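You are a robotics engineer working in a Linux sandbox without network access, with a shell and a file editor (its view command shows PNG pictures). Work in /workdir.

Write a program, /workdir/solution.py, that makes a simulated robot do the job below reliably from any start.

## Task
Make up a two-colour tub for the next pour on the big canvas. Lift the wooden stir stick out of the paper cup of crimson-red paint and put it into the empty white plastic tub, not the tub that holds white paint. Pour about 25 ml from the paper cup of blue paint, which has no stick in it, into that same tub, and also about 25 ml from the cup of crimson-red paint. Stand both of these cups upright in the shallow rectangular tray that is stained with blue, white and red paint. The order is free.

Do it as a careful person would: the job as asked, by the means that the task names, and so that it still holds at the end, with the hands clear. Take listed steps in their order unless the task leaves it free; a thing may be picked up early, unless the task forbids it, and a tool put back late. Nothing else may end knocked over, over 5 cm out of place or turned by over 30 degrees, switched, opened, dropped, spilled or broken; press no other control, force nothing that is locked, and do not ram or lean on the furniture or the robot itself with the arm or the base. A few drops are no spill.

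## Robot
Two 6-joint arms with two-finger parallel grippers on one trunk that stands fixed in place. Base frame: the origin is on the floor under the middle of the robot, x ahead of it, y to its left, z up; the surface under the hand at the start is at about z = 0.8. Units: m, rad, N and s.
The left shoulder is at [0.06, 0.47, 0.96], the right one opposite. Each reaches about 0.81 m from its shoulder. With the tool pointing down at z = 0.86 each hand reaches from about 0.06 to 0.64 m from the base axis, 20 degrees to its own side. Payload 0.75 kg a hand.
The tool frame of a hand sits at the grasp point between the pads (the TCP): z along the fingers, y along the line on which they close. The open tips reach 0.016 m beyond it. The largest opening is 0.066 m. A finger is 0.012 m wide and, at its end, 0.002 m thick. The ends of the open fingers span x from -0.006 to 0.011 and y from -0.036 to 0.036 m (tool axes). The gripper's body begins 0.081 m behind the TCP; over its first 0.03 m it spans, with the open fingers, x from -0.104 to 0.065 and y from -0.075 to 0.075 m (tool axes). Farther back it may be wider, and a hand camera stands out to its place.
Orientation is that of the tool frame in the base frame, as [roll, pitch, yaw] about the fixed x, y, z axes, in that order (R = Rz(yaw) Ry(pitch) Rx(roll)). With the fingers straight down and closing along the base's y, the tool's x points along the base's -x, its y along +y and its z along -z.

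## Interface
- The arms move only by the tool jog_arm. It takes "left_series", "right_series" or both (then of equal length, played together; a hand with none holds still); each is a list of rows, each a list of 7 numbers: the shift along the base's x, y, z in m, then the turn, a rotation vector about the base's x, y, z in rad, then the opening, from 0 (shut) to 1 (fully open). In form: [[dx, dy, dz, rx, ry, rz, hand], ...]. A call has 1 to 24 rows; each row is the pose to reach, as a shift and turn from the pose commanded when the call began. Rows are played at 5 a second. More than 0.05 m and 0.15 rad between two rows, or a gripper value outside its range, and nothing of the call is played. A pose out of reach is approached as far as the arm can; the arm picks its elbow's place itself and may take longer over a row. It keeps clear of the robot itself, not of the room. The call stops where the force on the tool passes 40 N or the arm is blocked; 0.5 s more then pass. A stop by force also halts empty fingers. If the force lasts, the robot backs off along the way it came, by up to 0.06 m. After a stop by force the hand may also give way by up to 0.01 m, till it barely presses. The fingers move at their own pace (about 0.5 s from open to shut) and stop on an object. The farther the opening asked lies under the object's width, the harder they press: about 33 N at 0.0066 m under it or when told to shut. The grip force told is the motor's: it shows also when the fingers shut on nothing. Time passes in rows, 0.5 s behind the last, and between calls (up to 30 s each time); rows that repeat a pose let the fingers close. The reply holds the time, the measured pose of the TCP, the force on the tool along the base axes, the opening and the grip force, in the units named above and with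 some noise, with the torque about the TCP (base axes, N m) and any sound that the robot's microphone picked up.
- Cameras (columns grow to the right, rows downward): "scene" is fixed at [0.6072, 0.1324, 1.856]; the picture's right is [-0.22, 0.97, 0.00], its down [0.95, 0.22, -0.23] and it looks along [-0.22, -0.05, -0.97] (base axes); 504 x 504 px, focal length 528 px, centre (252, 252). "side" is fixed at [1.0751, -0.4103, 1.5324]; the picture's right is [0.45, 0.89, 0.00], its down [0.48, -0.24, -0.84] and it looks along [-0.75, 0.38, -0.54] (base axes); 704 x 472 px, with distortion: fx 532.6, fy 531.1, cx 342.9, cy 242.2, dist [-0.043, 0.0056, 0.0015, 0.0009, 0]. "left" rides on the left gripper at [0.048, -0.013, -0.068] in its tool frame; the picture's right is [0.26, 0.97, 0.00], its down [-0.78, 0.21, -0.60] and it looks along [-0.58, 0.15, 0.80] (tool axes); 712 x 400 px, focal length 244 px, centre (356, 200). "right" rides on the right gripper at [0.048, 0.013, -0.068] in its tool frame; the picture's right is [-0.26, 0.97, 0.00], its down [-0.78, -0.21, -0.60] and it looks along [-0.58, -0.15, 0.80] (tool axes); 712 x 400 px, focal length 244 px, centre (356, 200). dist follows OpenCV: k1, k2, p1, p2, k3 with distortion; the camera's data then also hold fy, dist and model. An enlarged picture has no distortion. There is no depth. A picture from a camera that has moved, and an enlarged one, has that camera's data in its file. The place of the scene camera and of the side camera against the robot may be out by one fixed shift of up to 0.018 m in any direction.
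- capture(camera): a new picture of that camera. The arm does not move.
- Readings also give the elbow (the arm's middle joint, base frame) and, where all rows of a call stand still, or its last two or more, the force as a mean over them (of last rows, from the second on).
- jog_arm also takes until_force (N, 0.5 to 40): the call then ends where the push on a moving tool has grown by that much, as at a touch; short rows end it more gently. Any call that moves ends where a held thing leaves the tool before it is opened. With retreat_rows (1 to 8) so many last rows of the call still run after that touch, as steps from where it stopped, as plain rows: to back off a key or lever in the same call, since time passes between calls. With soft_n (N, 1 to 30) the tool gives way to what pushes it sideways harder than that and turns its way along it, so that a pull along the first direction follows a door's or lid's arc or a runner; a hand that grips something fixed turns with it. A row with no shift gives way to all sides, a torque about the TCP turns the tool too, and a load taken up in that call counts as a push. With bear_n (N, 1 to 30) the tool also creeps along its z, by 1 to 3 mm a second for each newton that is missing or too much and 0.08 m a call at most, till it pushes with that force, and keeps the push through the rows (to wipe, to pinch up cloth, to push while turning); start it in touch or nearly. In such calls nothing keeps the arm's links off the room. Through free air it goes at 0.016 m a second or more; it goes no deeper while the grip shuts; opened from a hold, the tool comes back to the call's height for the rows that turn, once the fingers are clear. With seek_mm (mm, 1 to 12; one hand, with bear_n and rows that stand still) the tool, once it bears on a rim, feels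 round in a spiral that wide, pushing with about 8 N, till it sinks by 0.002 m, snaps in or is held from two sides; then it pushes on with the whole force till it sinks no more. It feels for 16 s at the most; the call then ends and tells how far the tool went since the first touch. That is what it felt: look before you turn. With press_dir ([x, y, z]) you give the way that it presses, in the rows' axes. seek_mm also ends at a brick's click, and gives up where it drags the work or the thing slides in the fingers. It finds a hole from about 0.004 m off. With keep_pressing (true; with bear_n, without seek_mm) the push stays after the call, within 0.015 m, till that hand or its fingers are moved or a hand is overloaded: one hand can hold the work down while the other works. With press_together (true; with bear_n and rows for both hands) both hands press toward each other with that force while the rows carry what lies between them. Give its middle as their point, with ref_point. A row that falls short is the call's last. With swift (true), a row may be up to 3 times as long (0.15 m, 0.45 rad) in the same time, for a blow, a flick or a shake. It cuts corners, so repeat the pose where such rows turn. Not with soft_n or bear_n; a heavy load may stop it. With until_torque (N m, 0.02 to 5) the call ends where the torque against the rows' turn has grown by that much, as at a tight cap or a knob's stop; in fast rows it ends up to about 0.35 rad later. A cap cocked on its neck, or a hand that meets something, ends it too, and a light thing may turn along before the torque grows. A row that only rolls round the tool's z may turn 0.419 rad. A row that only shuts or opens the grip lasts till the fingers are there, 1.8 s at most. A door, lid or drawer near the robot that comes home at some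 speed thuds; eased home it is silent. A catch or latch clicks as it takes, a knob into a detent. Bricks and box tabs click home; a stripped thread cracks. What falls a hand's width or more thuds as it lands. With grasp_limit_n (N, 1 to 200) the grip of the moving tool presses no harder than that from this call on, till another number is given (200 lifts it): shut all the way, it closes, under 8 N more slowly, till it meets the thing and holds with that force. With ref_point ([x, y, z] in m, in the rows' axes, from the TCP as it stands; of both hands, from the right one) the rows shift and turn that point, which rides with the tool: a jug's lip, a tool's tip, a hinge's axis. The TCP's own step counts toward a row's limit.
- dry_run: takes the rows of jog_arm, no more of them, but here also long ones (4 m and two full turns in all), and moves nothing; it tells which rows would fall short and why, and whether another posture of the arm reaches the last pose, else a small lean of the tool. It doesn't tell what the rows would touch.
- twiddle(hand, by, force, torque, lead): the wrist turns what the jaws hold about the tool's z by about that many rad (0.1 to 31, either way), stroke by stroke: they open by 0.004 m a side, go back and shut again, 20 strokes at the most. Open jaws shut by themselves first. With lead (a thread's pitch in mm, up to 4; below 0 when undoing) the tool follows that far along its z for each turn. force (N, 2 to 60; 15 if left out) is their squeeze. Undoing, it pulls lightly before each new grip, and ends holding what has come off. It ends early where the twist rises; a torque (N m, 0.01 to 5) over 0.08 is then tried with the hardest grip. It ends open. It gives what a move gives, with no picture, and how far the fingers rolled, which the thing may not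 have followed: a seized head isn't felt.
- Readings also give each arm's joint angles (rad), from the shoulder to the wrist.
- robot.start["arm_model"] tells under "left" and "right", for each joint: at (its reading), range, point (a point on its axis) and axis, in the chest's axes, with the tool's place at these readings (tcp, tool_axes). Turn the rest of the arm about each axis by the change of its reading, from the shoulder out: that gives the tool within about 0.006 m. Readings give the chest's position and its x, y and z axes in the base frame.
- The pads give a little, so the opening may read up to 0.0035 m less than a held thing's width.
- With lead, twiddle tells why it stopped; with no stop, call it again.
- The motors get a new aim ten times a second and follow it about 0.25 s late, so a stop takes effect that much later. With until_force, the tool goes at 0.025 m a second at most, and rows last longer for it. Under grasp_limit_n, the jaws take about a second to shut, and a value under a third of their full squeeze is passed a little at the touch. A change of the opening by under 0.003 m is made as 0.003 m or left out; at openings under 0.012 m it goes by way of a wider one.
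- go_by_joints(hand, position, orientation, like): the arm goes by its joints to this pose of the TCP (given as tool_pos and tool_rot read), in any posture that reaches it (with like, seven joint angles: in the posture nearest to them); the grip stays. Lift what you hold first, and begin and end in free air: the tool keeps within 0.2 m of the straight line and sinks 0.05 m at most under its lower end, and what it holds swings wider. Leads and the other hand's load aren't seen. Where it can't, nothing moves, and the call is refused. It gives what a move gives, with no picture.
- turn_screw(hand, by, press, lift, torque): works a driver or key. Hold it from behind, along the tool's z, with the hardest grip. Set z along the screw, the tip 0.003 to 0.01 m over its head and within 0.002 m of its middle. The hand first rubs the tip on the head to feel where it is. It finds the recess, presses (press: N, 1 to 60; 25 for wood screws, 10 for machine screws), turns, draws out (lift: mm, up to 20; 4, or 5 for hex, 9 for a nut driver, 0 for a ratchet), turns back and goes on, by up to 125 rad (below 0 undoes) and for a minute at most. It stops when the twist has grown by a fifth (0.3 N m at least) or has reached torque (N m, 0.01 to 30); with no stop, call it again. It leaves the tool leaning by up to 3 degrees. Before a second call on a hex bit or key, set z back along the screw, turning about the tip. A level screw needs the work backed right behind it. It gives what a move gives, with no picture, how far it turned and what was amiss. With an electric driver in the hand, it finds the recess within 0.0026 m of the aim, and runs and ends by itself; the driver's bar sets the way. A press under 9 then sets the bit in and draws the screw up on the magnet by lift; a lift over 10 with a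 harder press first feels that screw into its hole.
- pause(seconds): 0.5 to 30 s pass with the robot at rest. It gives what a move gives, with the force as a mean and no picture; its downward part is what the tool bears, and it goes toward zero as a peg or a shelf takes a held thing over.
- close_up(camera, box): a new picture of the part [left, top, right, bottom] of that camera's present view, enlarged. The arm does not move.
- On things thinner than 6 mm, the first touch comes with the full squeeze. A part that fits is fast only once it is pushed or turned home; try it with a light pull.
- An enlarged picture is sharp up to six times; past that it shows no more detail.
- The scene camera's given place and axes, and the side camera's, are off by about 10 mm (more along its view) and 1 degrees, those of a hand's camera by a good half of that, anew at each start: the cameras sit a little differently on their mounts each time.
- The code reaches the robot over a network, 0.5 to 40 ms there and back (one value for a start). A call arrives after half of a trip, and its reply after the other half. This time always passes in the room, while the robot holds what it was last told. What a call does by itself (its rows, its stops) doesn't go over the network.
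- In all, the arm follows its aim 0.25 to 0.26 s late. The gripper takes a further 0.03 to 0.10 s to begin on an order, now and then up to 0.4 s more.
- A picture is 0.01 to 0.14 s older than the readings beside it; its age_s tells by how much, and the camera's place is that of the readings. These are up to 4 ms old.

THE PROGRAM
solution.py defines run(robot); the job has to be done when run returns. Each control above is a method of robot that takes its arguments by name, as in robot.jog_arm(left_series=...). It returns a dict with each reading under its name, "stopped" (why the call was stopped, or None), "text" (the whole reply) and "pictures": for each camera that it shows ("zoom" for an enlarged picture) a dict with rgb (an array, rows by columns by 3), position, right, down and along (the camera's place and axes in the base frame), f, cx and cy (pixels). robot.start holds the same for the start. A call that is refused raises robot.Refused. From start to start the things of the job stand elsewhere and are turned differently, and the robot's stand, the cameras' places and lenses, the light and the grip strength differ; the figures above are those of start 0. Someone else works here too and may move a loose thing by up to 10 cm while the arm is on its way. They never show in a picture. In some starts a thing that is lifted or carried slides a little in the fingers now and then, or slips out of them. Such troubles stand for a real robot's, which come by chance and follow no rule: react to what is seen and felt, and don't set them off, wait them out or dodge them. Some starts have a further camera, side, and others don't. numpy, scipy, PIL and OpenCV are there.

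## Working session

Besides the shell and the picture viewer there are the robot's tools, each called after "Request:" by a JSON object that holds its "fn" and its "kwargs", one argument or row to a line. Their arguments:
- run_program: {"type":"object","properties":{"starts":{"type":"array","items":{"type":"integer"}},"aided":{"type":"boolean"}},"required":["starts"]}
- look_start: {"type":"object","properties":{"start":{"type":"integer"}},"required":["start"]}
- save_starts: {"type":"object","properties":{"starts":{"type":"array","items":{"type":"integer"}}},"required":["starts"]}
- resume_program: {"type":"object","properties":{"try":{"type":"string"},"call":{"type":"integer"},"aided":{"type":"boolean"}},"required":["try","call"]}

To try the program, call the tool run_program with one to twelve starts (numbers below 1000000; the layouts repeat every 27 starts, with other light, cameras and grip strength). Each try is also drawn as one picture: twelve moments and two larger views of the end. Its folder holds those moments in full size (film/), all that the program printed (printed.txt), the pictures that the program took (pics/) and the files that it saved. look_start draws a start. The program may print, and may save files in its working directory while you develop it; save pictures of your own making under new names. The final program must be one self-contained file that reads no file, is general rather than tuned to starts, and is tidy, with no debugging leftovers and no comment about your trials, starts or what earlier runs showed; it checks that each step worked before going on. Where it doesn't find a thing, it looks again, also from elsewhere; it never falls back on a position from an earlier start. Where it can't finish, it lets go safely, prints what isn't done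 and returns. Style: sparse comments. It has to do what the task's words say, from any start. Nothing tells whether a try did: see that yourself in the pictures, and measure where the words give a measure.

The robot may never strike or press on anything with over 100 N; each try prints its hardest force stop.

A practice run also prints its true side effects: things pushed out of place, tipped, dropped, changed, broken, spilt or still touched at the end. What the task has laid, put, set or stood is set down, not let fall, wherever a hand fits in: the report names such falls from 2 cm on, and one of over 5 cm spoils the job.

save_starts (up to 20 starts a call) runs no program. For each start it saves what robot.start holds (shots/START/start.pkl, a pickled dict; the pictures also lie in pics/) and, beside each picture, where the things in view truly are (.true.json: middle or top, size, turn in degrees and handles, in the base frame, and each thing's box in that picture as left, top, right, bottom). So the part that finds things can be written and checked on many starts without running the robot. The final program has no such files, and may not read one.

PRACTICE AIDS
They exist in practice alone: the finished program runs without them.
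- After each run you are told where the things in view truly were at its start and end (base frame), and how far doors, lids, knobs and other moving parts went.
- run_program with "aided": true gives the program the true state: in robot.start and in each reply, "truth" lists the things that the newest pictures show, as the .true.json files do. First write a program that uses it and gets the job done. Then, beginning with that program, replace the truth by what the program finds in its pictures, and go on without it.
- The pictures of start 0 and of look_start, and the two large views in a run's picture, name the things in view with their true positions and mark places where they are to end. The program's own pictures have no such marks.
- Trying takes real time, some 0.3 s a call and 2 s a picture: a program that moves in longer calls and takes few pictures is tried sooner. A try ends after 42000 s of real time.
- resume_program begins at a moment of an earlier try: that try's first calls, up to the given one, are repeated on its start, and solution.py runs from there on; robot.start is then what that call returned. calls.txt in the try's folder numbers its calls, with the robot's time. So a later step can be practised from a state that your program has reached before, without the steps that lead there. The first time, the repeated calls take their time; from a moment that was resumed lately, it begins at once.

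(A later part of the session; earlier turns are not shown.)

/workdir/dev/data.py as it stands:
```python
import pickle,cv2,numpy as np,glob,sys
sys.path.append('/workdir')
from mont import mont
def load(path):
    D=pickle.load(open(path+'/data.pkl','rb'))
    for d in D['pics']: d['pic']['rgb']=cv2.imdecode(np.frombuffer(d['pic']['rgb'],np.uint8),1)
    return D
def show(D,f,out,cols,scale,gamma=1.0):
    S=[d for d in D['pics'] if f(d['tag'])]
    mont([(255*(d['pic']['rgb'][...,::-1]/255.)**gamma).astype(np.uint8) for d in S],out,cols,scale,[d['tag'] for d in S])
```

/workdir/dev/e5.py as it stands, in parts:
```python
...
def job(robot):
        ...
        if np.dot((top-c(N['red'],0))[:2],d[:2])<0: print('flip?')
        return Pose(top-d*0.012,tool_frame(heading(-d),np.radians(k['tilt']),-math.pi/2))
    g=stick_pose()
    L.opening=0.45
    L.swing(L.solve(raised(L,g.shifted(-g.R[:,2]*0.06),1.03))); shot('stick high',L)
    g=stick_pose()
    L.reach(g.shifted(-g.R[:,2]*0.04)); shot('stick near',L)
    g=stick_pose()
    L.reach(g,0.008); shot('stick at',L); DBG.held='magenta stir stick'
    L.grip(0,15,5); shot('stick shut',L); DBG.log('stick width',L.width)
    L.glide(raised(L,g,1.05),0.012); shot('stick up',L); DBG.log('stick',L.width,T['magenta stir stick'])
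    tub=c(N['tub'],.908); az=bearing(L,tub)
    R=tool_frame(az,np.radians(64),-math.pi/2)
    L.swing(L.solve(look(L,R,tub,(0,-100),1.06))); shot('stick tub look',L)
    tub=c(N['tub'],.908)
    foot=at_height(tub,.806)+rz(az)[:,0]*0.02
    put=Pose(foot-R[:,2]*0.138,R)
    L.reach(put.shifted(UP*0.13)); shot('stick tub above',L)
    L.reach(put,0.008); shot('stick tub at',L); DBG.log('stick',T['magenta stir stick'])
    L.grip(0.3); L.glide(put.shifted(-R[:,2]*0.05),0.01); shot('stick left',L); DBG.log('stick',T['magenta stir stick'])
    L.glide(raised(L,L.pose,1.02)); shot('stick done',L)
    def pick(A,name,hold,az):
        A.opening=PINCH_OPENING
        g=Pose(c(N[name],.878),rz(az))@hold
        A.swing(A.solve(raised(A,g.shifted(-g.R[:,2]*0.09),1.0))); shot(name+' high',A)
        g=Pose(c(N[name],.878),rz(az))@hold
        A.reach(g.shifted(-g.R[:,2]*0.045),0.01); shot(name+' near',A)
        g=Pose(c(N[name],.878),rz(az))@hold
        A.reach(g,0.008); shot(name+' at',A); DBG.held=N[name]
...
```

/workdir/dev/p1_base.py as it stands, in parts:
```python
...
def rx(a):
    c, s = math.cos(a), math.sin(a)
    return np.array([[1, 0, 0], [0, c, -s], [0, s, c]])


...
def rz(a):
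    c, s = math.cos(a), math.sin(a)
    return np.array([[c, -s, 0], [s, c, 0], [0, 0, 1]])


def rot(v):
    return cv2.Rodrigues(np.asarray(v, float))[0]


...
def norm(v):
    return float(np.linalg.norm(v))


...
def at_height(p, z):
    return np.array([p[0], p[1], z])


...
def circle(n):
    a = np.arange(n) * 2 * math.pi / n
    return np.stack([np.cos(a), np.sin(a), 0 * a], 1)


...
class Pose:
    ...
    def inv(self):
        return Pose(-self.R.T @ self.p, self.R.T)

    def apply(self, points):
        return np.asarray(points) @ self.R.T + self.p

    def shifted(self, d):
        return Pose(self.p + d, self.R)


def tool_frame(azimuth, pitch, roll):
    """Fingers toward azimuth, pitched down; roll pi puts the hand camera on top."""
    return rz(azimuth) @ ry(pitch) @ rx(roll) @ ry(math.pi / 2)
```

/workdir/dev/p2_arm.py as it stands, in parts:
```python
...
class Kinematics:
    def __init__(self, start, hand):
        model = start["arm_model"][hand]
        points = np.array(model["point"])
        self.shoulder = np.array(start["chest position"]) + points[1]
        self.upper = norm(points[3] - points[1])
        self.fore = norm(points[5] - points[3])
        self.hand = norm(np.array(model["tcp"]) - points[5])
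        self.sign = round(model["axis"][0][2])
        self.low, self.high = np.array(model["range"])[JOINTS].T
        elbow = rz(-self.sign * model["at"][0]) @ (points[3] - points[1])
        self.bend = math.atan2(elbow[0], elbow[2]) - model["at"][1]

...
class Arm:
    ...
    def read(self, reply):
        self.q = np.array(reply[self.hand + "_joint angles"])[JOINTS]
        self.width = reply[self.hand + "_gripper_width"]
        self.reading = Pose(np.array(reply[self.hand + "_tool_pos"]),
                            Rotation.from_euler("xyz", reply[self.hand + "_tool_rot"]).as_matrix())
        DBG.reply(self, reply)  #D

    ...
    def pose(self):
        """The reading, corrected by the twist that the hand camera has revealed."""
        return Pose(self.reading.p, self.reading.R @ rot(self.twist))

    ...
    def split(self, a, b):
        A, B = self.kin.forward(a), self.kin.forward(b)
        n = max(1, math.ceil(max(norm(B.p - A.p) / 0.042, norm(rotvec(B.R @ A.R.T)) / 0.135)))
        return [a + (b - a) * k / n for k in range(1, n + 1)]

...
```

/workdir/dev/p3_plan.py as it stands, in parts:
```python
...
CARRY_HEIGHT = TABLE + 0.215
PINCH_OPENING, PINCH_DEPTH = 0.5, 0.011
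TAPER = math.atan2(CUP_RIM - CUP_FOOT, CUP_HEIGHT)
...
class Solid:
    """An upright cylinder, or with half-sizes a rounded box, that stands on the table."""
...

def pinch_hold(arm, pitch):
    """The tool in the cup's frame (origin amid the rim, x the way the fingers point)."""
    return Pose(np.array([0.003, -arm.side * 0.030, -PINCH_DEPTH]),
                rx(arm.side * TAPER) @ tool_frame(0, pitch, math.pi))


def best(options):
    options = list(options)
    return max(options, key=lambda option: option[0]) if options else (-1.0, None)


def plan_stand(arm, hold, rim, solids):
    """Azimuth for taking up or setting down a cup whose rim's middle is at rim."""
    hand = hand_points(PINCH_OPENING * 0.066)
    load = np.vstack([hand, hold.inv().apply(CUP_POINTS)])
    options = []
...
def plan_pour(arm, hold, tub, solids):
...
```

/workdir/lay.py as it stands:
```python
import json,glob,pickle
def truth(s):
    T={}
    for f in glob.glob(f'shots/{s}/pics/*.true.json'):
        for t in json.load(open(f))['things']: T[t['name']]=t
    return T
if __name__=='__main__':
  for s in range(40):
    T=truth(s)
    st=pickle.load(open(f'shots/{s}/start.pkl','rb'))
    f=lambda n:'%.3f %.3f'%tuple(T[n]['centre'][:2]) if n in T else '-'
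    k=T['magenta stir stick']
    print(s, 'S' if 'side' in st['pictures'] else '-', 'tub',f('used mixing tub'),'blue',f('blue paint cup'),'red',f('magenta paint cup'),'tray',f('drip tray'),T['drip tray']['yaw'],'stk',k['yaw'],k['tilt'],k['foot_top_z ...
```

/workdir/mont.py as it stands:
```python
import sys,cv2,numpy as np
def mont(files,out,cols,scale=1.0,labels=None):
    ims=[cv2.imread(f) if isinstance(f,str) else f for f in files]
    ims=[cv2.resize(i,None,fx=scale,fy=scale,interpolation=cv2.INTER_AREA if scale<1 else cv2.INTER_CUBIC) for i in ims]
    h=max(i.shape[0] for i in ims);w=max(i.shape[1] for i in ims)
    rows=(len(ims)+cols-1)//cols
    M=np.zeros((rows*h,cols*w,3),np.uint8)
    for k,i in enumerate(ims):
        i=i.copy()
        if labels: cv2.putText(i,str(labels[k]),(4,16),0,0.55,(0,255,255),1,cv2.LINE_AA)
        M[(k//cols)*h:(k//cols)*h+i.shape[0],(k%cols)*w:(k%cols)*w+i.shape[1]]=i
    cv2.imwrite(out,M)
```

View /workdir/m1.png

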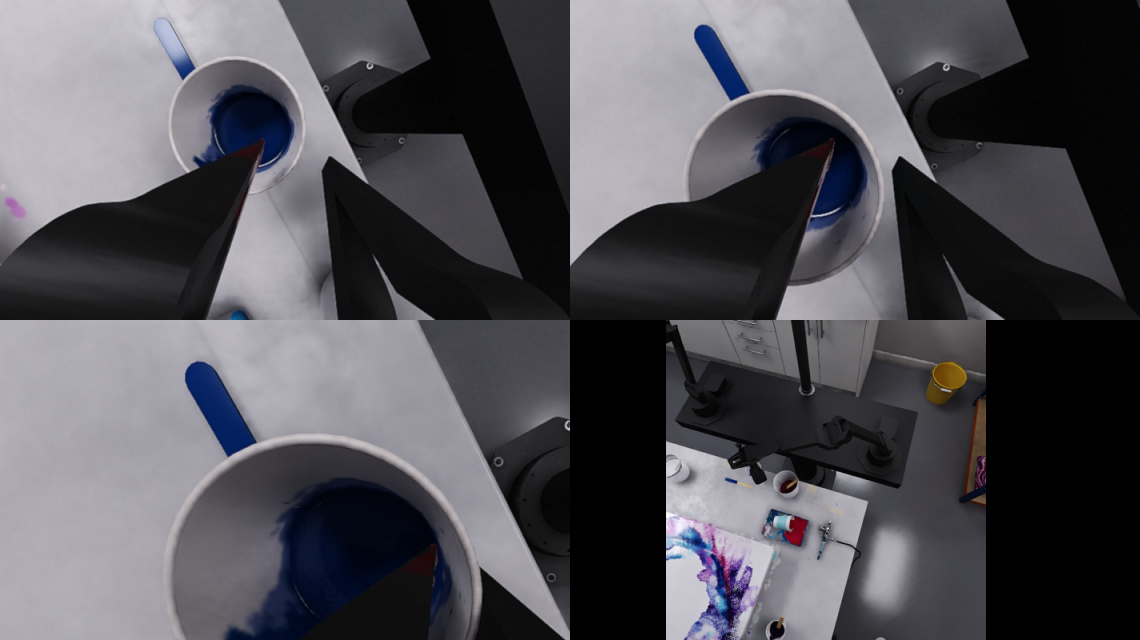

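```bash
cd /workdir
python3 - <<'E'
s=open('/workdir/dev/p3_plan.py').read()
a=s.index('def pinch_hold'); b=s.index('def best')
s=s[:a]+'''def pinch_hold(arm, pitch):
    """The tool in the cup's frame (origin amid the rim, x the way the fingers point).

    The finger reaches only so deep that it spans a short chord of the curved wall, amid the wall's
    nearest part; across a long chord the squeeze would twist the cup out of true.
    """
    c, s, slope = math.cos(pitch), math.sin(pitch), math.tan(pitch - 0.23)
    depth = min(0.027, (0.031 - 0.012 * s) * slope - 0.006 * c)
    ahead = (depth + 0.006 * c) / slope / 2
    R = tool_frame(0, pitch, math.pi)
    tcp = np.array([ahead, 0, -depth]) - R @ [0.0025, 0, 0.016]
    return Pose(np.array([0, -arm.side * 0.0325, 0]), rx(-arm.side * TAPER * LEAN)) @ Pose(tcp, R)


'''+s[b:]
open('/tmp/p3.py','w').write(s)
E
cat > /tmp/a.py <<'E'
import sys,pickle; sys.path.append('/workdir')
from lay import truth
class DBG:
    reply=staticmethod(lambda *a:None)
LEAN=-1
for f in ('dev/p1_base.py','dev/p2_arm.py','/tmp/p3.py'): exec(open(f).read())
class Rb: pass
np.set_printoptions(suppress=True,precision=2,linewidth=220)
for s in range(27):
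    rb=Rb(); rb.start=pickle.load(open(f'shots/{s}/start.pkl','rb')); T=truth(s)
    L,Rt=Arm(rb,'left'),Arm(rb,'right')
    if s==0:
        for p in (45,50,55,60,65,70,75): h=pinch_hold(L,np.radians(p)); print(p,h.p*1000,h.apply([0.0025,0,0.016])*1000)
    c=lambda n,z:at_height(T[n]['centre'],z)
    red,blue,tub,tray=c('magenta paint cup',.878),c('blue paint cup',.878),c('used mixing tub',.908),c('drip tray',.882)
    canvas=Solid(np.array([0.85,red[1]-0.377]),.908,0,(.2285,.305)); S=lambda p,r=.035:Solid(p,p[2],r)
    ax=rz(np.radians(T['drip tray']['yaw']))[:,0]
    slots=sorted([tray+ax*.043,tray-ax*.043],key=lambda p:-norm(p-L.kin.shoulder))
    H=lambda p,A=L:pinch_hold(A,np.radians(p))
    f=lambda fn,ps:np.array([fn(p) for p in ps])
    print(s,'red',f(lambda p:plan_stand(L,H(p),red,[canvas,S(blue),S(tub,.055)])[0],(50,55,60,65)),
      'blue',f(lambda p:plan_stand(L,H(p),blue,[canvas,S(slots[0]),S(tub,.055)])[0],(50,60,65,70)),
      'R',f(lambda p:plan_stand(Rt,H(p,Rt),blue,[canvas,S(slots[0]),S(tub,.055)])[0],(60,70)),
      'pour',f(lambda p:plan_pour(L,H(p),tub,[canvas,S(blue),S(slots[0]),S(tub,.055)])[0],(60,65,70,75)),
      'slot0',f(lambda p:plan_stand(L,H(p),slots[0],[canvas,S(blue),S(tub,.055)])[0],(60,65,70,75)),
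      'slot1',f(lambda p:plan_stand(L,H(p),slots[1],[canvas,S(slots[0]),S(tub,.055)])[0],(65,75)))
E
python3 /tmp/a.py
```

```text
45 [ -1.82 -32.48  -0.18] [ 11.26 -31.26  -9.65]
50 [ -1.3  -32.27  -1.81] [ 10.9  -30.91 -12.37]
55 [ -0.64 -32.01  -3.8 ] [ 10.59 -30.53 -15.38]
60 [  0.14 -31.69  -6.3 ] [ 10.3  -30.09 -18.81]
65 [  1.03 -31.28  -9.54] [ 10.06 -29.57 -22.87]
70 [  1.68 -30.87 -12.72] [  9.5  -29.07 -26.78]
75 [  1.09 -30.95 -12.09] [  7.65 -29.07 -26.78]
0 red [ 0.79  0.7   0.47 -1.  ] blue [1.   0.83 0.6  0.33] R [1. 1.] pour [1.   0.97 0.77 0.53] slot0 [0.8  0.83 0.74 0.75] slot1 [0.91 0.93]
1 red [ 0.79  0.7   0.47 -1.  ] blue [-0.51 -0.34 -0.02  0.16] R [0.99 1.  ] pour [1.   0.9  0.66 0.56] slot0 [0.95 0.91 0.85 0.87] slot1 [0.97 0.97]
2 red [ 0.79  0.7   0.47 -1.  ] blue [-1. -1. -1. -1.] R [0.99 1.  ] pour [1.   0.86 0.72 0.62] slot0 [0.95 0.85 0.85 0.87] slot1 [0.97 0.97]
3 red [ 0.79  0.71  0.47 -1.  ] blue [ 0.33  0.36  0.33 -1.  ] R [1.   0.64] pour [1.   0.87 0.74 0.64] slot0 [1. 1. 1. 1.] slot1 [0.97 0.97]
4 red [ 0.79  0.71  0.48 -1.  ] blue [-1. -1. -1. -1.] R [0.99 1.  ] pour [1.   0.99 0.79 0.56] slot0 [0.95 0.95 0.95 0.99] slot1 [0.95 0.94]
5 red [ 0.65  0.39 -1.   -1.  ] blue [-1. -1. -1. -1.] R [1. 1.] pour [1.   0.87 0.73 0.63] slot0 [0.97 0.97 0.86 0.73] slot1 [0.97 0.98]
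6 red [ 0.79  0.7   0.47 -1.  ] blue [-1. -1. -1. -1.] R [1. 1.] pour [1.   0.89 0.68 0.57] slot0 [0.98 0.97 0.97 0.97] slot1 [0.97 0.97]
7 red [ 0.79  0.7   0.47 -1.  ] blue [0.31 0.39 0.53 0.73] R [0.99 1.  ] pour [1.   0.97 0.77 0.53] slot0 [0.96 0.96 0.96 1.  ] slot1 [0.97 0.97]
8 red [ 0.78  0.7   0.47 -1.  ] blue [0.11 0.67 0.65 0.5 ] R [0.99 1.  ] pour [1.   0.94 0.72 0.5 ] slot0 [0.97 0.96 0.95 0.95] slot1 [0.97 0.97]
9 red [ 0.79  0.7   0.47 -1.  ] blue [ 0.74  0.72  0.46 -1.  ] R [1. 1.] pour [1.   0.96 0.75 0.51] slot0 [0.72 0.77 0.81 0.92] slot1 [0.95 0.94]
10 red [ 0.79  0.71  0.47 -1.  ] blue [0.21 0.61 0.58 0.77] R [1. 1.] pour [1.   0.97 0.77 0.53] slot0 [0.96 0.95 0.95 0.95] slot1 [0.96 0.95]
11 red [0.87 0.84 0.69 0.48] blue [0.93 1.   0.85 0.62] R [1. 1.] pour [1.   1.   0.85 0.65] slot0 [0.95 0.98 0.98 0.98] slot1 [0.95 0.95]
12 red [ 0.79  0.71  0.47 -1.  ] blue [-0.05  0.27  0.54  0.78] R [1. 1.] pour [1.   1.   0.81 0.59] slot0 [0.96 0.99 0.99 0.99] slot1 [0.96 0.95]
13 red [ 0.79  0.71  0.47 -1.  ] blue [-0.16  0.52  0.32 -1.  ] R [0.97 0.52] pour [1.   0.92 0.69 0.53] slot0 [0.96 0.95 0.88 0.87] slot1 [0.97 0.97]
14 red [0.88 0.84 0.69 0.48] blue [ 0.86  0.73  0.48 -1.  ] R [1. 1.] pour [1.   1.   0.88 0.7 ] slot0 [0.99 1.   1.   1.  ] slot1 [0.88 0.96]
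15 red [ 0.79  0.7   0.47 -1.  ] blue [0.21 0.36 0.56 0.76] R [1. 1.] pour [1.   0.96 0.75 0.5 ] slot0 [0.95 0.95 0.91 0.92] slot1 [0.96 0.95]
16 red [0.87 0.84 0.69 0.48] blue [0.25 0.91 1.   1.  ] R [ 0.42 -1.  ] pour [1.   1.   0.82 0.6 ] slot0 [0.94 0.94 0.93 0.93] slot1 [0.93 0.93]
17 red [ 0.79  0.71  0.47 -1.  ] blue [ 0.57 -1.   -1.   -1.  ] R [0.99 1.  ] pour [1.   0.87 0.69 0.58] slot0 [0.98 0.98 0.98 0.98] slot1 [0.97 0.97]
18 red [ 0.78  0.7   0.47 -1.  ] blue [-1. -1. -1. -1.] R [1. 1.] pour [1.   0.95 0.74 0.49] slot0 [0.97 0.97 0.97 0.98] slot1 [0.97 0.97]
19 red [ 0.79  0.7   0.47 -1.  ] blue [-1. -1. -1. -1.] R [1. 1.] pour [1.   0.86 0.7  0.59] slot0 [0.96 0.96 0.95 0.95] slot1 [0.97 0.97]
20 red [0.87 0.84 0.69 0.48] blue [ 0.52 -1.   -1.   -1.  ] R [0.91 0.44] pour [1.   1.   0.88 0.7 ] slot0 [0.98 1.   1.   1.  ] slot1 [0.95 0.95]
21 red [ 0.79  0.7   0.47 -1.  ] blue [ 0.5   0.33 -1.   -1.  ] R [0.99 1.  ] pour [1.   0.91 0.67 0.55] slot0 [0.96 0.95 0.9  0.87] slot1 [0.97 0.97]
22 red [0.87 0.84 0.69 0.48] blue [0.56 0.6  0.81 0.59] R [-1. -1.] pour [1.   0.9  0.67 0.56] slot0 [0.99 0.99 0.98 0.99] slot1 [0.96 0.97]
23 red [ 0.79  0.71  0.47 -1.  ] blue [ 0.3 -1.  -1.  -1. ] R [0.99 1.  ] pour [1.   0.95 0.73 0.5 ] slot0 [0.97 0.97 0.96 0.95] slot1 [0.96 0.97]
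24 red [ 0.66  0.4  -1.   -1.  ] blue [-0.04 -0.09 -1.   -1.  ] R [1. 1.] pour [1.   0.88 0.74 0.64] slot0 [0.82 0.73 0.61 0.58] slot1 [0.97 0.98]
25 red [ 0.79  0.71  0.47 -1.  ] blue [-0.17  0.13 -1.   -1.  ] R [0.99 1.  ] pour [1.   0.87 0.73 0.63] slot0 [0.96 0.96 0.96 0.95] slot1 [0.97 0.97]
26 red [ 0.79  0.71  0.47 -1.  ] blue [-1. -1. -1. -1.] R [1. 1.] pour [1.   0.89 0.76 0.51] slot0 [0.97 0.91 0.87 0.81] slot1 [0.96 0.97]
```

```bash
cd /workdir && cat > /tmp/a.py <<'E'
import pickle,numpy as np,sys,cv2
sys.path.append('/workdir'); sys.path.append('dev')
from mont import mont
from data import load
ims=[]
g=lambda im:(255*(im[...,::-1]/255.)**0.55).astype(np.uint8)
for s in (0,6,10):
    st=pickle.load(open(f'shots/{s}/start.pkl','rb'))
    ims.append(g(st['pictures']['left']['rgb'])[100:330,120:600])
for s in (1,5,6):
    D=load(f'runs/010_start{s}')
    ims.append(g([d for d in D['pics'] if d['tag']=='red high'][0]['pic']['rgb'])[100:330,120:600])
mont(ims,'m1.png',2,1.8)
E
python3 /tmp/a.py
```

```text
(no output)
```

View /workdir/m1.png

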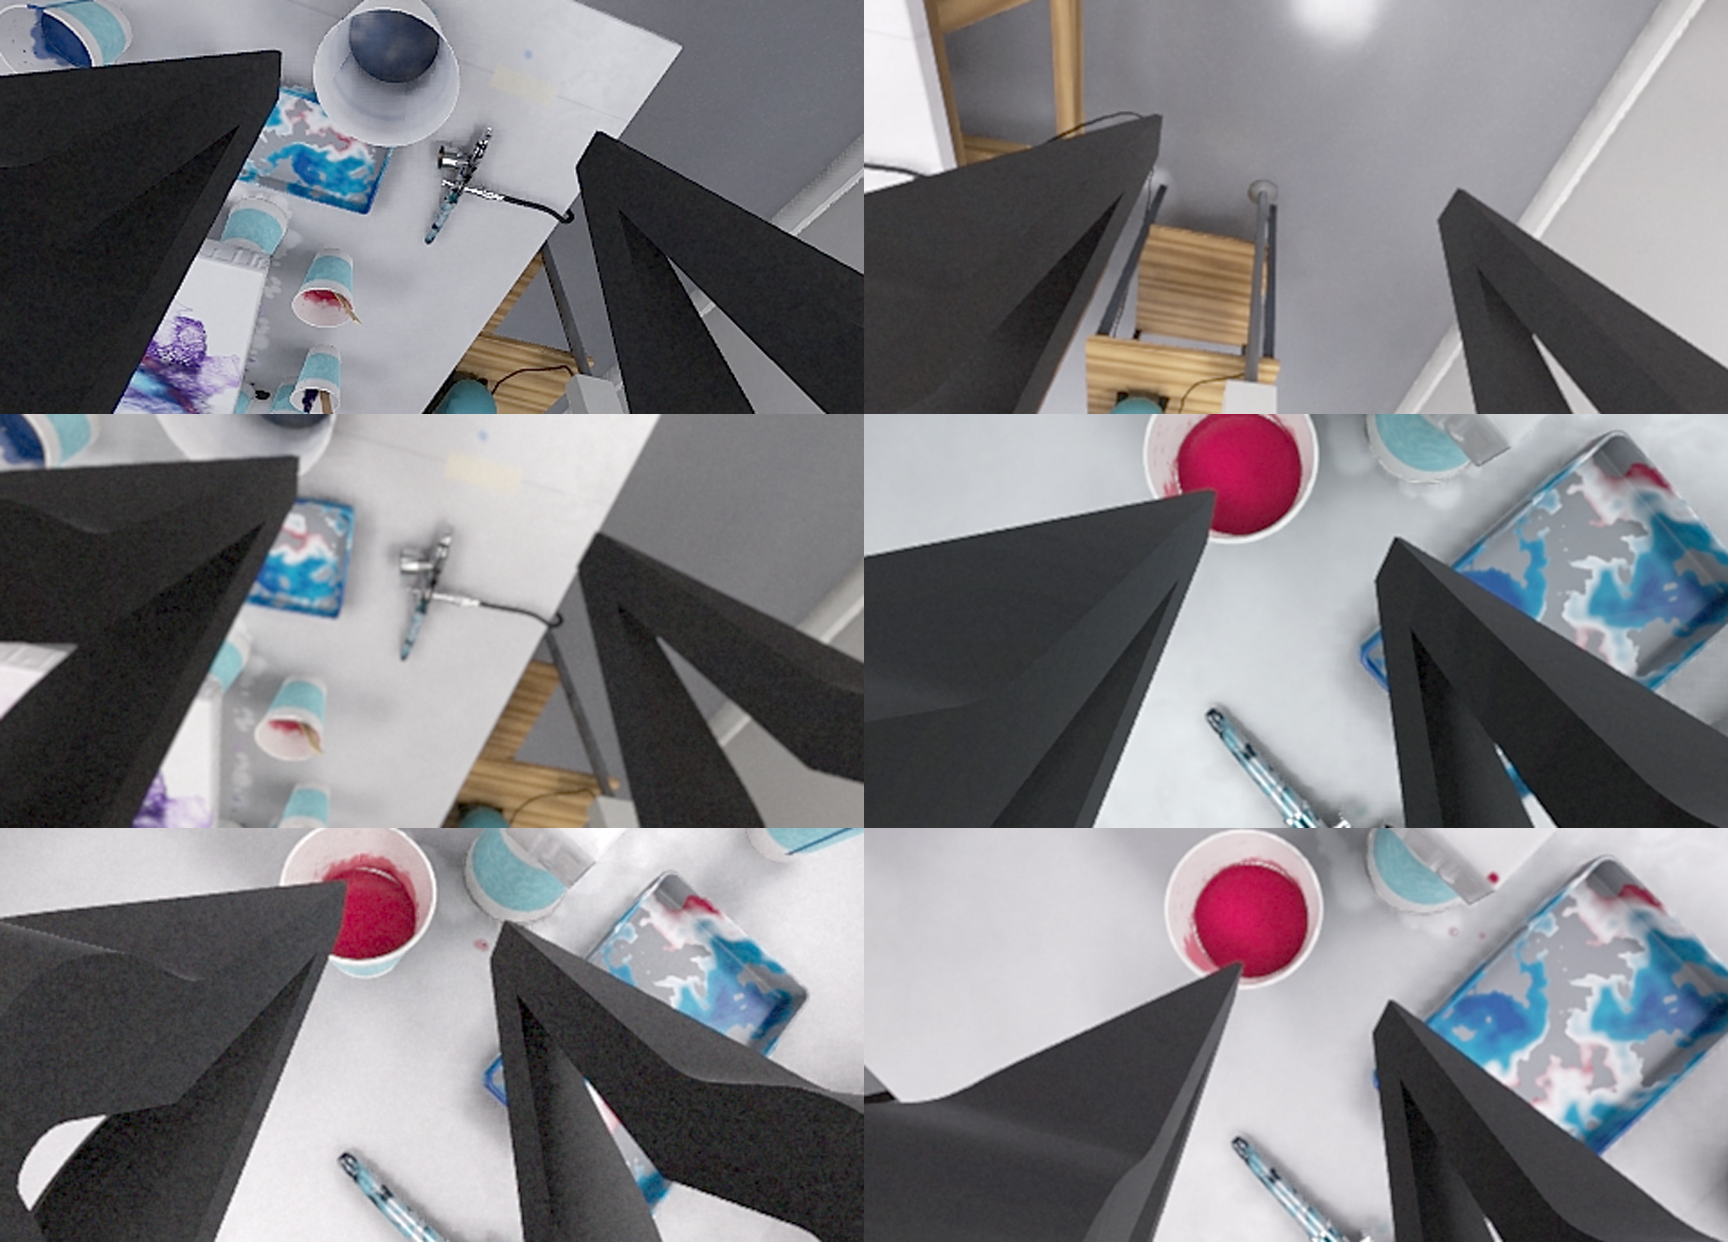

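```bash
cd /workdir && cp /tmp/p3.py dev/p3_plan.py && python3 - <<'E'
s=open('/workdir/dev/p3_plan.py').read()
s=s.replace("rx(-arm.side * TAPER * LEAN)","rx(arm.side * TAPER)").replace("(0.031 - 0.012 * s)","(0.033 - 0.012 * s)").replace("PINCH_OPENING, PINCH_DEPTH = 0.5, 0.011","PINCH_OPENING = 0.5")
open('/workdir/dev/p3_plan.py','w').write(s)
E
cat > dev/p4_view.py <<'E'

# ---------------------------------------------------------------- pictures

def camera_pose(picture):
    R = np.array([picture["right"], picture["down"], picture["along"]]).T
    return Pose(np.array(picture["position"]), Rotation.from_matrix(R).as_matrix())


class View:
    """A white-balanced picture and the pose of its camera."""

    def __init__(self, picture, pose=None):
        self.pose = pose or camera_pose(picture)
        self.f = np.array([picture["f"], picture.get("fy") or picture["f"]])
        self.centre = np.array([picture["cx"], picture["cy"]]) - 0.5
        rgb = picture["rgb"].astype(np.float32)
        if picture.get("dist") is not None:
            K = np.array([[self.f[0], 0, self.centre[0]], [0, self.f[1], self.centre[1]], [0, 0, 1]])
            rgb = cv2.undistort(rgb, K, np.array(picture["dist"], float))
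        grey = rgb.min(2)
        self.rgb = rgb / np.maximum(np.median(rgb[grey >= np.percentile(grey, 75)], axis=0), 1)
        self.clear = np.ones(grey.shape, np.float32)

    def project(self, points):
        local = (np.asarray(points, np.float32) - self.pose.p.astype(np.float32)) @ self.pose.R.astype(np.float32)
        return (local[..., :2] / np.maximum(local[..., 2:], 0.005) * self.f + self.centre).astype(np.float32)

    def onto(self, pixels, z):
        """Where the rays through these pixels meet the height z."""
        flat = (np.asarray(pixels) - self.centre) / self.f
        rays = np.concatenate([flat, np.ones_like(flat[..., :1])], -1) @ self.pose.R.T
        return self.pose.p + rays * (z - self.pose.p[2]) / rays[..., 2:]

    def scale(self, point):
        """Pixels per metre at this point."""
        return self.f[0] / max((point - self.pose.p) @ self.pose.R[:, 2], 0.01)

    def at(self, image, points):
        return lookup(image, self.project(points))

    def smooth(self, blur):
        return cv2.GaussianBlur(self.rgb, (0, 0), blur)

    def colour(self, name, blur=0.8):
        """From 0 to 1: how much each pixel looks like red paint, blue paint, wood or shade."""
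        r, g, b = cv2.split(self.smooth(blur))
        if name == "red":
            like = ramp((r - np.maximum(1.3 * g, b)) / (r + 0.03), 0.25, 0.5)
        elif name == "blue":
            like = ramp((b - np.maximum(1.3 * r, g)) / (b + 0.03), 0.25, 0.45)
        elif name == "wood":
            like = ramp((g - b) / (r + 0.1), 0.1, 0.2) * ramp((r - g) / (r + 0.1), 0.02, 0.08)
        else:
            like = ramp(g, 0.5, 0.3)
        return like * self.clear

    def edges(self, blur, faint=0.02, power=1.0):
        """Each pixel's edge direction as a doubled angle, of length 1 for a clear edge."""
        log = np.log(self.smooth(blur) + 0.15)
        gx, gy = (cv2.Sobel(log, -1, *order, scale=blur / 8) for order in ((1, 0), (0, 1)))
        xx, yy, xy = (gx * gx).mean(2), (gy * gy).mean(2), (gx * gy).mean(2)
        weight = self.clear / (xx + yy + faint ** 2) ** power
        return np.dstack([(yy - xx) * weight, -2 * xy * weight])


def ramp(value, zero, one):
    return np.clip((value - zero) / (one - zero), 0, 1)


def lookup(image, pixels):
    return cv2.remap(image, pixels.astype(np.float32), None, cv2.INTER_LINEAR)


def tangents(pixels):
    t = np.gradient(pixels, axis=-2)
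    return t / (np.linalg.norm(t, axis=-1, keepdims=True) + 1e-9)


def traced(edges, pixels):
    """How well the picture's edges run along each curve, point by point."""
    t, e = tangents(pixels), lookup(edges, pixels)
    return e[..., 0] * (t[..., 0] ** 2 - t[..., 1] ** 2) + e[..., 1] * 2 * t[..., 0] * t[..., 1]


def search(score, middle, span, first=3000, rounds=7):
    """The parameters within middle ± span that score best, and their score."""
    random = np.random.default_rng(0)
    low, high = np.subtract(middle, span), np.add(middle, span)
    pool = np.vstack([middle, random.uniform(low, high, (first, len(low)))])
    values = np.concatenate([score(part) for part in np.array_split(pool, first // 4000 + 1)])
    step = np.array(span) * first ** (-1 / len(low)) * 2
    for _ in range(rounds):
        order = np.argsort(-values)[:30]
        pool, values = pool[order], values[order]
        mixed = pool[random.integers(30, size=(3, 500))]
        fresh = mixed[0] + 0.5 * (mixed[1] - mixed[2]) * random.random((500, 1))
        fresh = np.clip(fresh + random.normal(size=fresh.shape) * step * random.random((500, 1)), low, high)
        pool, values = np.vstack([pool, fresh]), np.concatenate([values, score(fresh)])
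        step = step * 0.7
    return pool[values.argmax()], float(values.max())
E
cat > dev/env.py <<'E'
import sys,pickle,glob,time; sys.path+=['/workdir','/workdir/dev']
from lay import truth
from mont import mont
from data import load,show
class DBG:
    reply=staticmethod(lambda *a,**k:None)
    log=staticmethod(lambda *a,**k:None)
    pic=staticmethod(lambda *a,**k:None)
import os
for f in sorted(glob.glob('/workdir/dev/p[1-9]_*.py')): exec(compile(open(f).read(),f,'exec'))
np.set_printoptions(suppress=True,precision=2,linewidth=220)
def start(s): return pickle.load(open(f'/workdir/shots/{s}/start.pkl','rb'))
def toolpose(st,h): return Pose(np.array(st[h+'_tool_pos']),Rotation.from_euler('xyz',st[h+'_tool_rot']).as_matrix())
def canvas_of(view,k=1,gamma=0.7):
    im=(np.clip(view.rgb/1.3,0,1)**gamma*255).astype(np.uint8)[...,::-1]
    return cv2.resize(im,None,fx=k,fy=k,interpolation=cv2.INTER_CUBIC) if k!=1 else im.copy()
def draw(im,px,col=(0,255,0),k=1,dots=False):
    px=(np.asarray(px)+0.5)*k-0.5
    if dots:
        for p in px.reshape(-1,2): cv2.circle(im,tuple((np.clip(p,-3000,3000)*16).astype(int).tolist()),16,col,-1,cv2.LINE_AA,4)
    else: cv2.polylines(im,[(np.clip(px,-3000,3000)*16).astype(np.int32)],False,col,1,cv2.LINE_AA,4)
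E
cat > dev/t_fing.py <<'E'
from env import *
items=[]
for s in range(40):
    st=start(s)
    for h in ('left','right'):
        p=st['pictures'][h]; items.append((f'{s}{h[0]}',View(p,toolpose(st,h).inv()@camera_pose(p)),0.033))
for r in glob.glob('runs/010_*'):
    D=load(r)
    for d in D['pics']:
        if d['tag'] in('red high','stick high'): items.append((r[-1]+d['tag'],View(d['pic'],Pose(d['p'],d['R']).inv()@camera_pose(d['pic'])),d['width']/2))
def model(m,half):
    B=np.array([m[0],half+m[1],0.016]); C=np.array([m[2],half,0.016])
    A=B+[m[3],m[4],-0.03]; Dd=C+[m[5],m[6],-0.03]; Bi=B*[1,0,1]+[0,half,0]
    segs=[]
    for sg in (-1,1):
        for a,b,n in ((A,B,12),(Bi,C,6),(C,Dd,12)):
            pts=(a+(b-a)*np.linspace(0.1,0.9,n)[:,None])*[1,sg,1]
            segs.append(pts if sg<0 else pts[::-1])
    return segs
m=np.array([0.0085,0.002,-0.0035,0.009,0.014,-0.008,0.0])
def nrm(px): t=tangents(px); return np.stack([t[...,1],-t[...,0]],-1)
for it in range(3):
    obs=[];offs=[];sc=[]
    for name,v,half in items:
        segs=model(m,half); L=np.log(v.smooth(1.0).max(2)+0.1)
        def score(P):
            tot=[]
            for sgm in segs:
                px=v.project(sgm[None]-P[:,None]); n=nrm(px)
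                tot.append(np.tanh((lookup(L,px+2.5*n)-lookup(L,px-2.5*n))/0.6))
            return np.concatenate(tot,1).mean(1)
        o,q=search(score,[0,0,0],[.022]*3,6000); offs.append(o); sc.append(q)
        G=v.smooth(0.7).max(2); O=[]
        for sgm in segs:
            px=v.project(sgm-o); n=nrm(px); t=np.arange(-6,6.01,0.25)
            pr=lookup(G,px[:,None]+n[:,None]*t[None,:,None]); g=np.gradient(pr,axis=1)
            O.append((px+n*t[g.argmax(1)][:,None],n,g.max(1)>0.01))
        obs.append(O)
    offs=np.array(offs); print('scores',np.sort(sc)[:6],np.median(sc))
    def res1(m,x,i):
        name,v,half=items[i]; P=Pose(v.pose.p+x[:3],v.pose.R@rot(x[3:])); r=[]
        for sgm,(e,n,ok) in zip(model(m,half),obs[i]):
            l=P.inv().apply(sgm); px=l[:,:2]/l[:,2:]*v.f+v.centre
            r.append(((px-e)*n).sum(1)*ok/0.7)
        return np.concatenate(r+[x[:3]/0.006,x[3:]/0.008])
    from scipy.sparse import lil_matrix
    N=len(items); S=lil_matrix((66*N,7+6*N)); S[:,:7]=1
    for i in range(N): S[66*i:66*i+66,7+6*i:13+6*i]=1
    x0=np.concatenate([m,np.hstack([offs,0*offs]).ravel()])
    R=least_squares(lambda x:np.concatenate([res1(x[:7],x[7+6*i:13+6*i],i) for i in range(N)]),x0,jac_sparsity=S,loss='soft_l1',x_scale=0.001,max_nfev=40)
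    m=R.x[:7]; X=R.x[7:].reshape(-1,6)
    print('m',m*1000,'rms',np.median(np.abs(R.fun))*0.7,'mean',X.mean(0)*1000,'sd',X.std(0)*1000,'max',np.abs(X).max(0)*1000)
print('search vs lsq',np.abs(offs-X[:,:3]).mean(0)*1000,np.abs(offs-X[:,:3]).max(0)*1000)
for i in range(80,N):
    s=items[i][0][0]; j=[k for k,t in enumerate(items) if t[0]==s+'l'][0]
    print(items[i][0],(items[i][1].pose.p+offs[i])*1000,(items[j][1].pose.p+offs[j])*1000)
ims=[]
for i in np.argsort(sc)[:6]:
    name,v,half=items[i]; im=canvas_of(v)
    for sgm in model(m,half): draw(im,v.project(sgm-offs[i]))
    ims.append(im)
mont(ims,'m1.png',3,0.8)
E
time python3 dev/t_fing.py
```

```text
scores [0.51 0.53 0.55 0.57 0.58 0.58] 0.6633292734622955
m [ 10.11   3.15  -2.35   5.66  13.42 -10.81   2.93] rms 0.17197100138389323 mean [ 0.2  -0.19  7.53  0.46 -0.74 -0.15] sd [5.26 4.53 7.54 6.01 5.29 7.5 ] max [14.32 15.48 26.08 28.83 23.7  32.68]
scores [0.75 0.77 0.79 0.79 0.8  0.8 ] 0.9095172584056854
m [  8.92   2.47  -0.95   5.98  13.24 -10.95   3.01] rms 0.206207650103986 mean [ 0.33  0.25  2.48  0.9  -1.49 -0.18] sd [5.13 4.11 5.78 5.73 5.39 7.21] max [14.36  9.71 15.09 16.18 24.52 17.93]
scores [0.84 0.85 0.87 0.9  0.91 0.91] 0.9695967435836792
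m [  8.74   2.4   -0.96   6.1   12.97 -10.92   2.99] rms 0.18415574050584085 mean [ 0.31  0.24  2.26 -0.03 -1.6  -0.3 ] sd [5.15 4.06 5.84 5.46 4.73 7.5 ] max [14.31  9.89 14.79 15.81 13.51 20.04]
search vs lsq [0.3  0.42 0.86] [1.12 1.69 3.94]
5stick high [ 43.53 -10.25 -69.01] [ 42.76 -10.28 -67.17]
5red high [ 42.36  -9.99 -65.4 ] [ 42.76 -10.28 -67.17]
6stick high [ 56.04 -18.21 -58.73] [ 57.37 -18.53 -62.31]
6red high [ 56.97 -18.67 -60.83] [ 57.37 -18.53 -62.31]
3stick high [ 50.07  -8.27 -67.27] [ 49.85  -8.33 -66.74]
3red high [ 49.71  -8.26 -66.39] [ 49.85  -8.33 -66.74]
1stick high [ 41.97 -11.9  -53.93] [ 41.75 -12.14 -53.29]
1red high [ 41.74 -12.02 -53.4 ] [ 41.75 -12.14 -53.29]
real	0m51.798s
user	0m50.763s
sys	0m0.959s
```

View /workdir/m1.png

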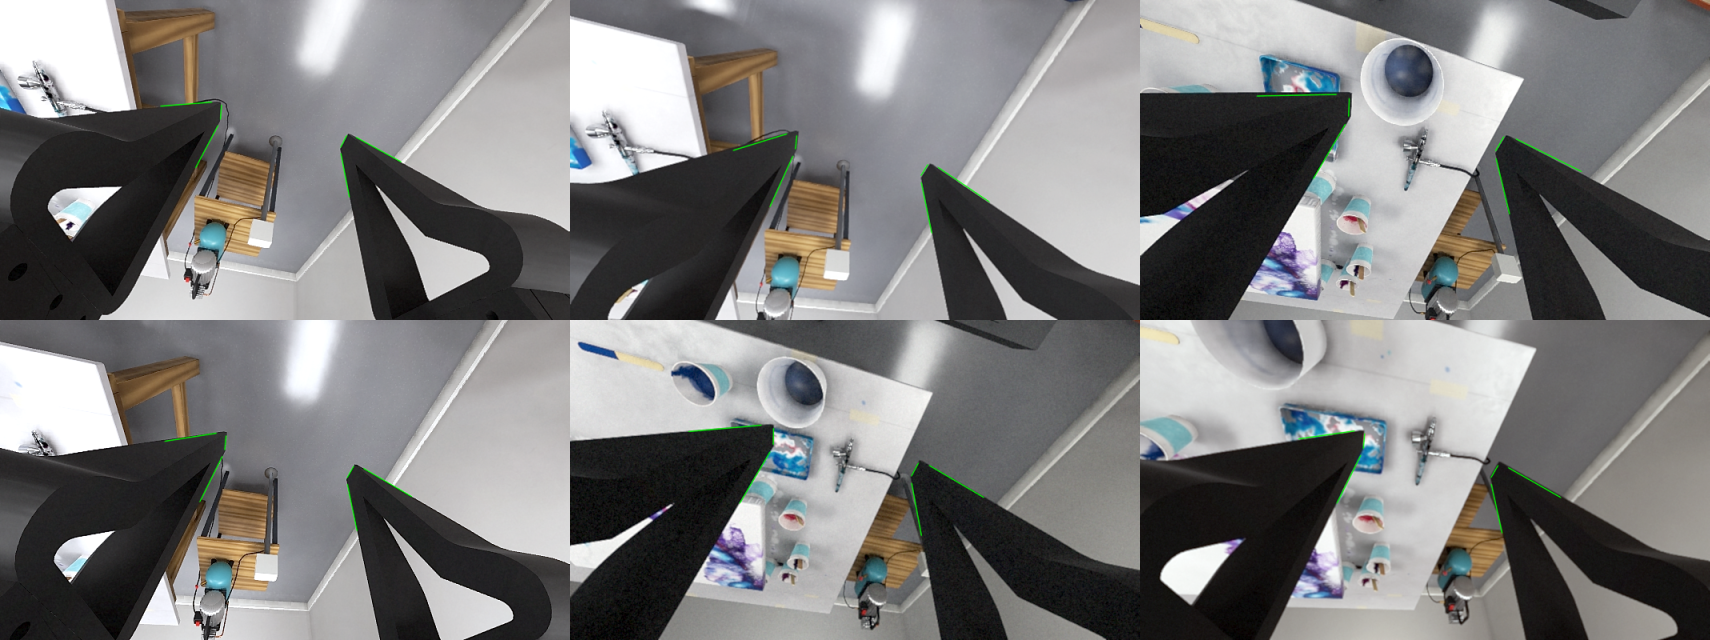

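```bash
cd /workdir && cat > dev/t_fing.py <<'E'
from env import *
items=[]
for s in range(40):
    st=start(s)
    for h in ('left','right'):
        p=st['pictures'][h]; items.append((f'{s}{h[0]}',View(p,toolpose(st,h).inv()@camera_pose(p)),st[h+'_gripper_width']/2))
base={n:v.pose for n,v,_ in items}
for r in glob.glob('runs/010_*')+['runs/009_start4']:
    D=load(r)
    for d in D['pics']:
        if d['tag'] in('red high','stick high','stick done','blue high','stick at'):
            n=r[-1]+d['hand'][0]; items.append((n,View(d['pic'],base[n]),d['width']/2))
names=list(base); idx=[names.index(n) for n,_,_ in items]
def model(m,half):
    half=half+m[7]
    B=np.array([m[0],half+m[1],0.016]); C=np.array([m[2],half,0.016])
    A=B+[m[3],m[4],-0.03]; Dd=C+[m[5],m[6],-0.03]; Bi=B*[1,0,1]+[0,half,0]
    segs=[]
    for sg in (-1,1):
        for a,b,n in ((A,B,12),(Bi,C,6),(C,Dd,12)):
            pts=(a+(b-a)*np.linspace(0.1,0.9,n)[:,None])*[1,sg,1]
            segs.append(pts if sg<0 else pts[::-1])
    return segs
m=np.array([8.74,2.4,-0.96,6.1,12.97,-10.92,2.99,0])/1000
def nrm(px): t=tangents(px); return np.stack([t[...,1],-t[...,0]],-1)
for it in range(2):
    obs=[];offs=[];sc=[]
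    for name,v,half in items:
        segs=model(m,half); G=v.smooth(1.0).max(2); L=np.log(G+0.1)
        def score(P,w):
            tot=[]
            for sgm in segs:
                px=v.project(sgm[None]-P[:,None]); n=nrm(px)*w
                tot.append(np.tanh((lookup(L,px+n)-lookup(L,px-n))/0.6) if w>1 else np.sqrt(np.maximum(lookup(G,px+n)-lookup(G,px-n),0)))
            return np.concatenate(tot,1).mean(1)
        o,q=search(lambda P:score(P,3),[0,0,0],[.024]*3,8000); o,_=search(lambda P:score(P,0.7),o,[.005]*3,1000); offs.append(o); sc.append(q)
        O=[]
        for sgm in segs:
            px=v.project(sgm-o); n=nrm(px); t=np.arange(-5,5.01,0.25)
            pr=lookup(G,px[:,None]+n[:,None]*t[None,:,None]); g=cv2.GaussianBlur(np.gradient(pr,axis=1),(9,1),2)
            O.append((px+n*t[g.argmax(1)][:,None],n,g.max(1)>0.008))
        obs.append(O)
    offs=np.array(offs); print('scores',np.sort(sc)[:6],np.median(sc))
    def res1(m,x,i):
        name,v,half=items[i]; P=Pose(v.pose.p+x[:3],v.pose.R@rot(x[3:])).inv(); r=[]
        for sgm,(e,n,ok) in zip(model(m,half),obs[i]):
            l=P.apply(sgm); px=l[:,:2]/l[:,2:]*v.f+v.centre
            r.append(((px-e)*n).sum(1)*ok/0.7)
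        return np.concatenate(r+[x[:3]/0.006*(i<80),x[3:]/0.008*(i<80)])
    from scipy.sparse import lil_matrix
    N=len(items); S=lil_matrix((66*N,8+6*80)); S[:,:8]=1
    for i in range(N): S[66*i:66*i+66,8+6*idx[i]:14+6*idx[i]]=1
    x0=np.concatenate([m,np.hstack([offs,0*offs])[:80].ravel()])
    R=least_squares(lambda x:np.concatenate([res1(x[:8],x[8+6*idx[i]:14+6*idx[i]],i) for i in range(N)]),x0,jac_sparsity=S,loss='soft_l1',x_scale=0.001,max_nfev=60)
    m=R.x[:8]; X=R.x[8:].reshape(-1,6)
    print('m',m*1000,'rms',np.median(np.abs(R.fun))*0.7,'mean',X.mean(0)*1000,'sd',X.std(0)*1000,'max',np.abs(X).max(0)*1000)
d=offs-X[idx,:3]
print('search vs lsq',d.mean(0)*1000,np.abs(d).mean(0)*1000,np.abs(d).max(0)*1000)
print('others',(offs[80:]-offs[idx[80:]]).mean(0)*1000,(offs[80:]-offs[idx[80:]]).std(0)*1000)
E
time python3 dev/t_fing.py
```

```text
scores [0.66 0.84 0.87 0.88 0.9  0.91] 0.9743689894676208
m [  8.82   1.98  -0.96   6.1   12.91 -10.76   2.91   0.  ] rms 0.1149698361749927 mean [ 0.25  0.23  1.85 -0.02 -1.53 -0.1 ] sd [5.03 4.1  5.79 5.29 4.47 7.03] max [14.03  9.81 14.77 18.05 13.84 19.26]
scores [0.66 0.85 0.87 0.87 0.9  0.91] 0.9747611880302429
m [  8.83   1.97  -0.95   6.1   12.92 -10.76   2.91   0.  ] rms 0.11557863981222508 mean [ 0.25  0.22  1.87 -0.06 -1.54 -0.09] sd [5.03 4.09 5.78 5.33 4.68 6.99] max [14.12  9.87 14.76 17.53 17.42 19.44]
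search vs lsq [ 0.09 -0.17  0.12] [0.32 0.39 0.31] [1.55 1.8  3.38]
others [-0.1   0.08  0.07] [0.33 0.14 0.51]
real	1m7.640s
user	1m7.134s
sys	0m0.632s
```

```bash
cd /workdir && cat >> dev/p4_view.py <<'E'


# ---------------------------------------------------------------- the hand cameras

def finger_outlines(width, back=0.9):
    """Outer edge, tip and inner edge of each finger in the tool frame, running clockwise in the picture."""
    tip = np.array([[0.0088, 0.002, 0.016], [0.0088, 0, 0.016], [-0.001, 0, 0.016]]) + [0, width / 2, 0]
    outer, inner = np.array([0.0061, 0.0129, -0.03]), np.array([-0.0108, 0.0029, -0.03])
    edges = [np.linspace(tip[0] + outer * back, tip[0] + outer * 0.1, 12),
             np.linspace(tip[1], tip[2], 8)[1:-1],
             np.linspace(tip[2] + inner * 0.1, tip[2] + inner * back, 12)]
    return [edge * [1, -1, 1] for edge in edges] + [edge[::-1] for edge in edges[::-1]]


def find_mount(picture, tool, width):
    """Where the hand camera really sits in the tool frame, from where it sees the fingers."""
    view = View(picture, tool.inv() @ camera_pose(picture))
    light = view.smooth(1.0).max(2)

    def contrast(image, shifts, gap):
        steps = []
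        for edge in finger_outlines(width):
            pixels = view.project(edge - shifts[:, None])
            out = tangents(pixels)[..., ::-1] * [gap, -gap]
            steps.append(lookup(image, pixels + out) - lookup(image, pixels - out))
        return np.hstack(steps)

    log = np.log(light + 0.1)
    shift, quality = search(lambda s: np.tanh(contrast(log, s, 3) / 0.6).mean(1), np.zeros(3), [0.024] * 3, 12000)
    shift, _ = search(lambda s: np.sqrt(np.maximum(contrast(light, s, 0.7), 0)).mean(1), shift, [0.005] * 3, 1000)
    return view.pose.shifted(shift), quality


def hand_view(picture, tool, mount, width):
    """The hand camera's view with the fingers blanked out."""
    view = View(picture, mount)
    edges = finger_outlines(width, 1.5)
    for finger, sign in ((edges[:3], -1), (edges[3:], 1)):
        points = np.vstack(finger)
        root = [[x, sign * (width / 2 + y), -0.035] for x, y in ((0.02, 0.045), (-0.05, 0.06), (-0.06, 0.005))]
        hull = cv2.convexHull(view.project(np.vstack([points, root])).astype(np.int32))
        cv2.fillPoly(view.clear, [hull], 0)
        cv2.polylines(view.clear, [hull], True, 0, int(view.f[0] / 30))
    view.pose = tool @ mount
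    return view
E
cat > dev/ds.py <<'E'
from env import *
def hand_pics(pattern,f):
    """yield run,d,view with calibrated mount"""
    for r in sorted(sum([glob.glob(p) for p in pattern.split()],[])):
        if not os.path.exists(r+'/data.pkl'): continue
        D=load(r); st=D['start']; M={}
        for d in D['pics']:
            if not f(d['tag']): continue
            if 'hand' not in d: yield r,d,View(d['pic']); continue
            h=d['hand']
            if h not in M: M[h]=find_mount(st['pictures'][h],toolpose(st,h),st[h+'_gripper_width'])[0]
            d['mount']=M[h]; d['tool']=Pose(d['p'],d['R'])
            yield r,d,hand_view(d['pic'],d['tool'],M[h],d['width'])
RUNS='runs/009_* runs/010_*'
E
cat > /tmp/a.py <<'E'
import sys; sys.path.append('/workdir/dev')
from ds import *
ims=[];lab=[]
for r,d,v in hand_pics('runs/010_start[156]',lambda t:t in('red near','blue near','red upz','blue upz')):
    im=canvas_of(v); im[v.clear==0]=im[v.clear==0]//2+np.array([0,60,0],np.uint8)
    if len([l for l in lab if l[0]==r[-1]])<4: ims.append(im); lab.append(r[-1]+d['tag'])
mont(ims,'m1.png',3,0.85,lab)
E
python3 /tmp/a.py
```

```text
(no output)
```

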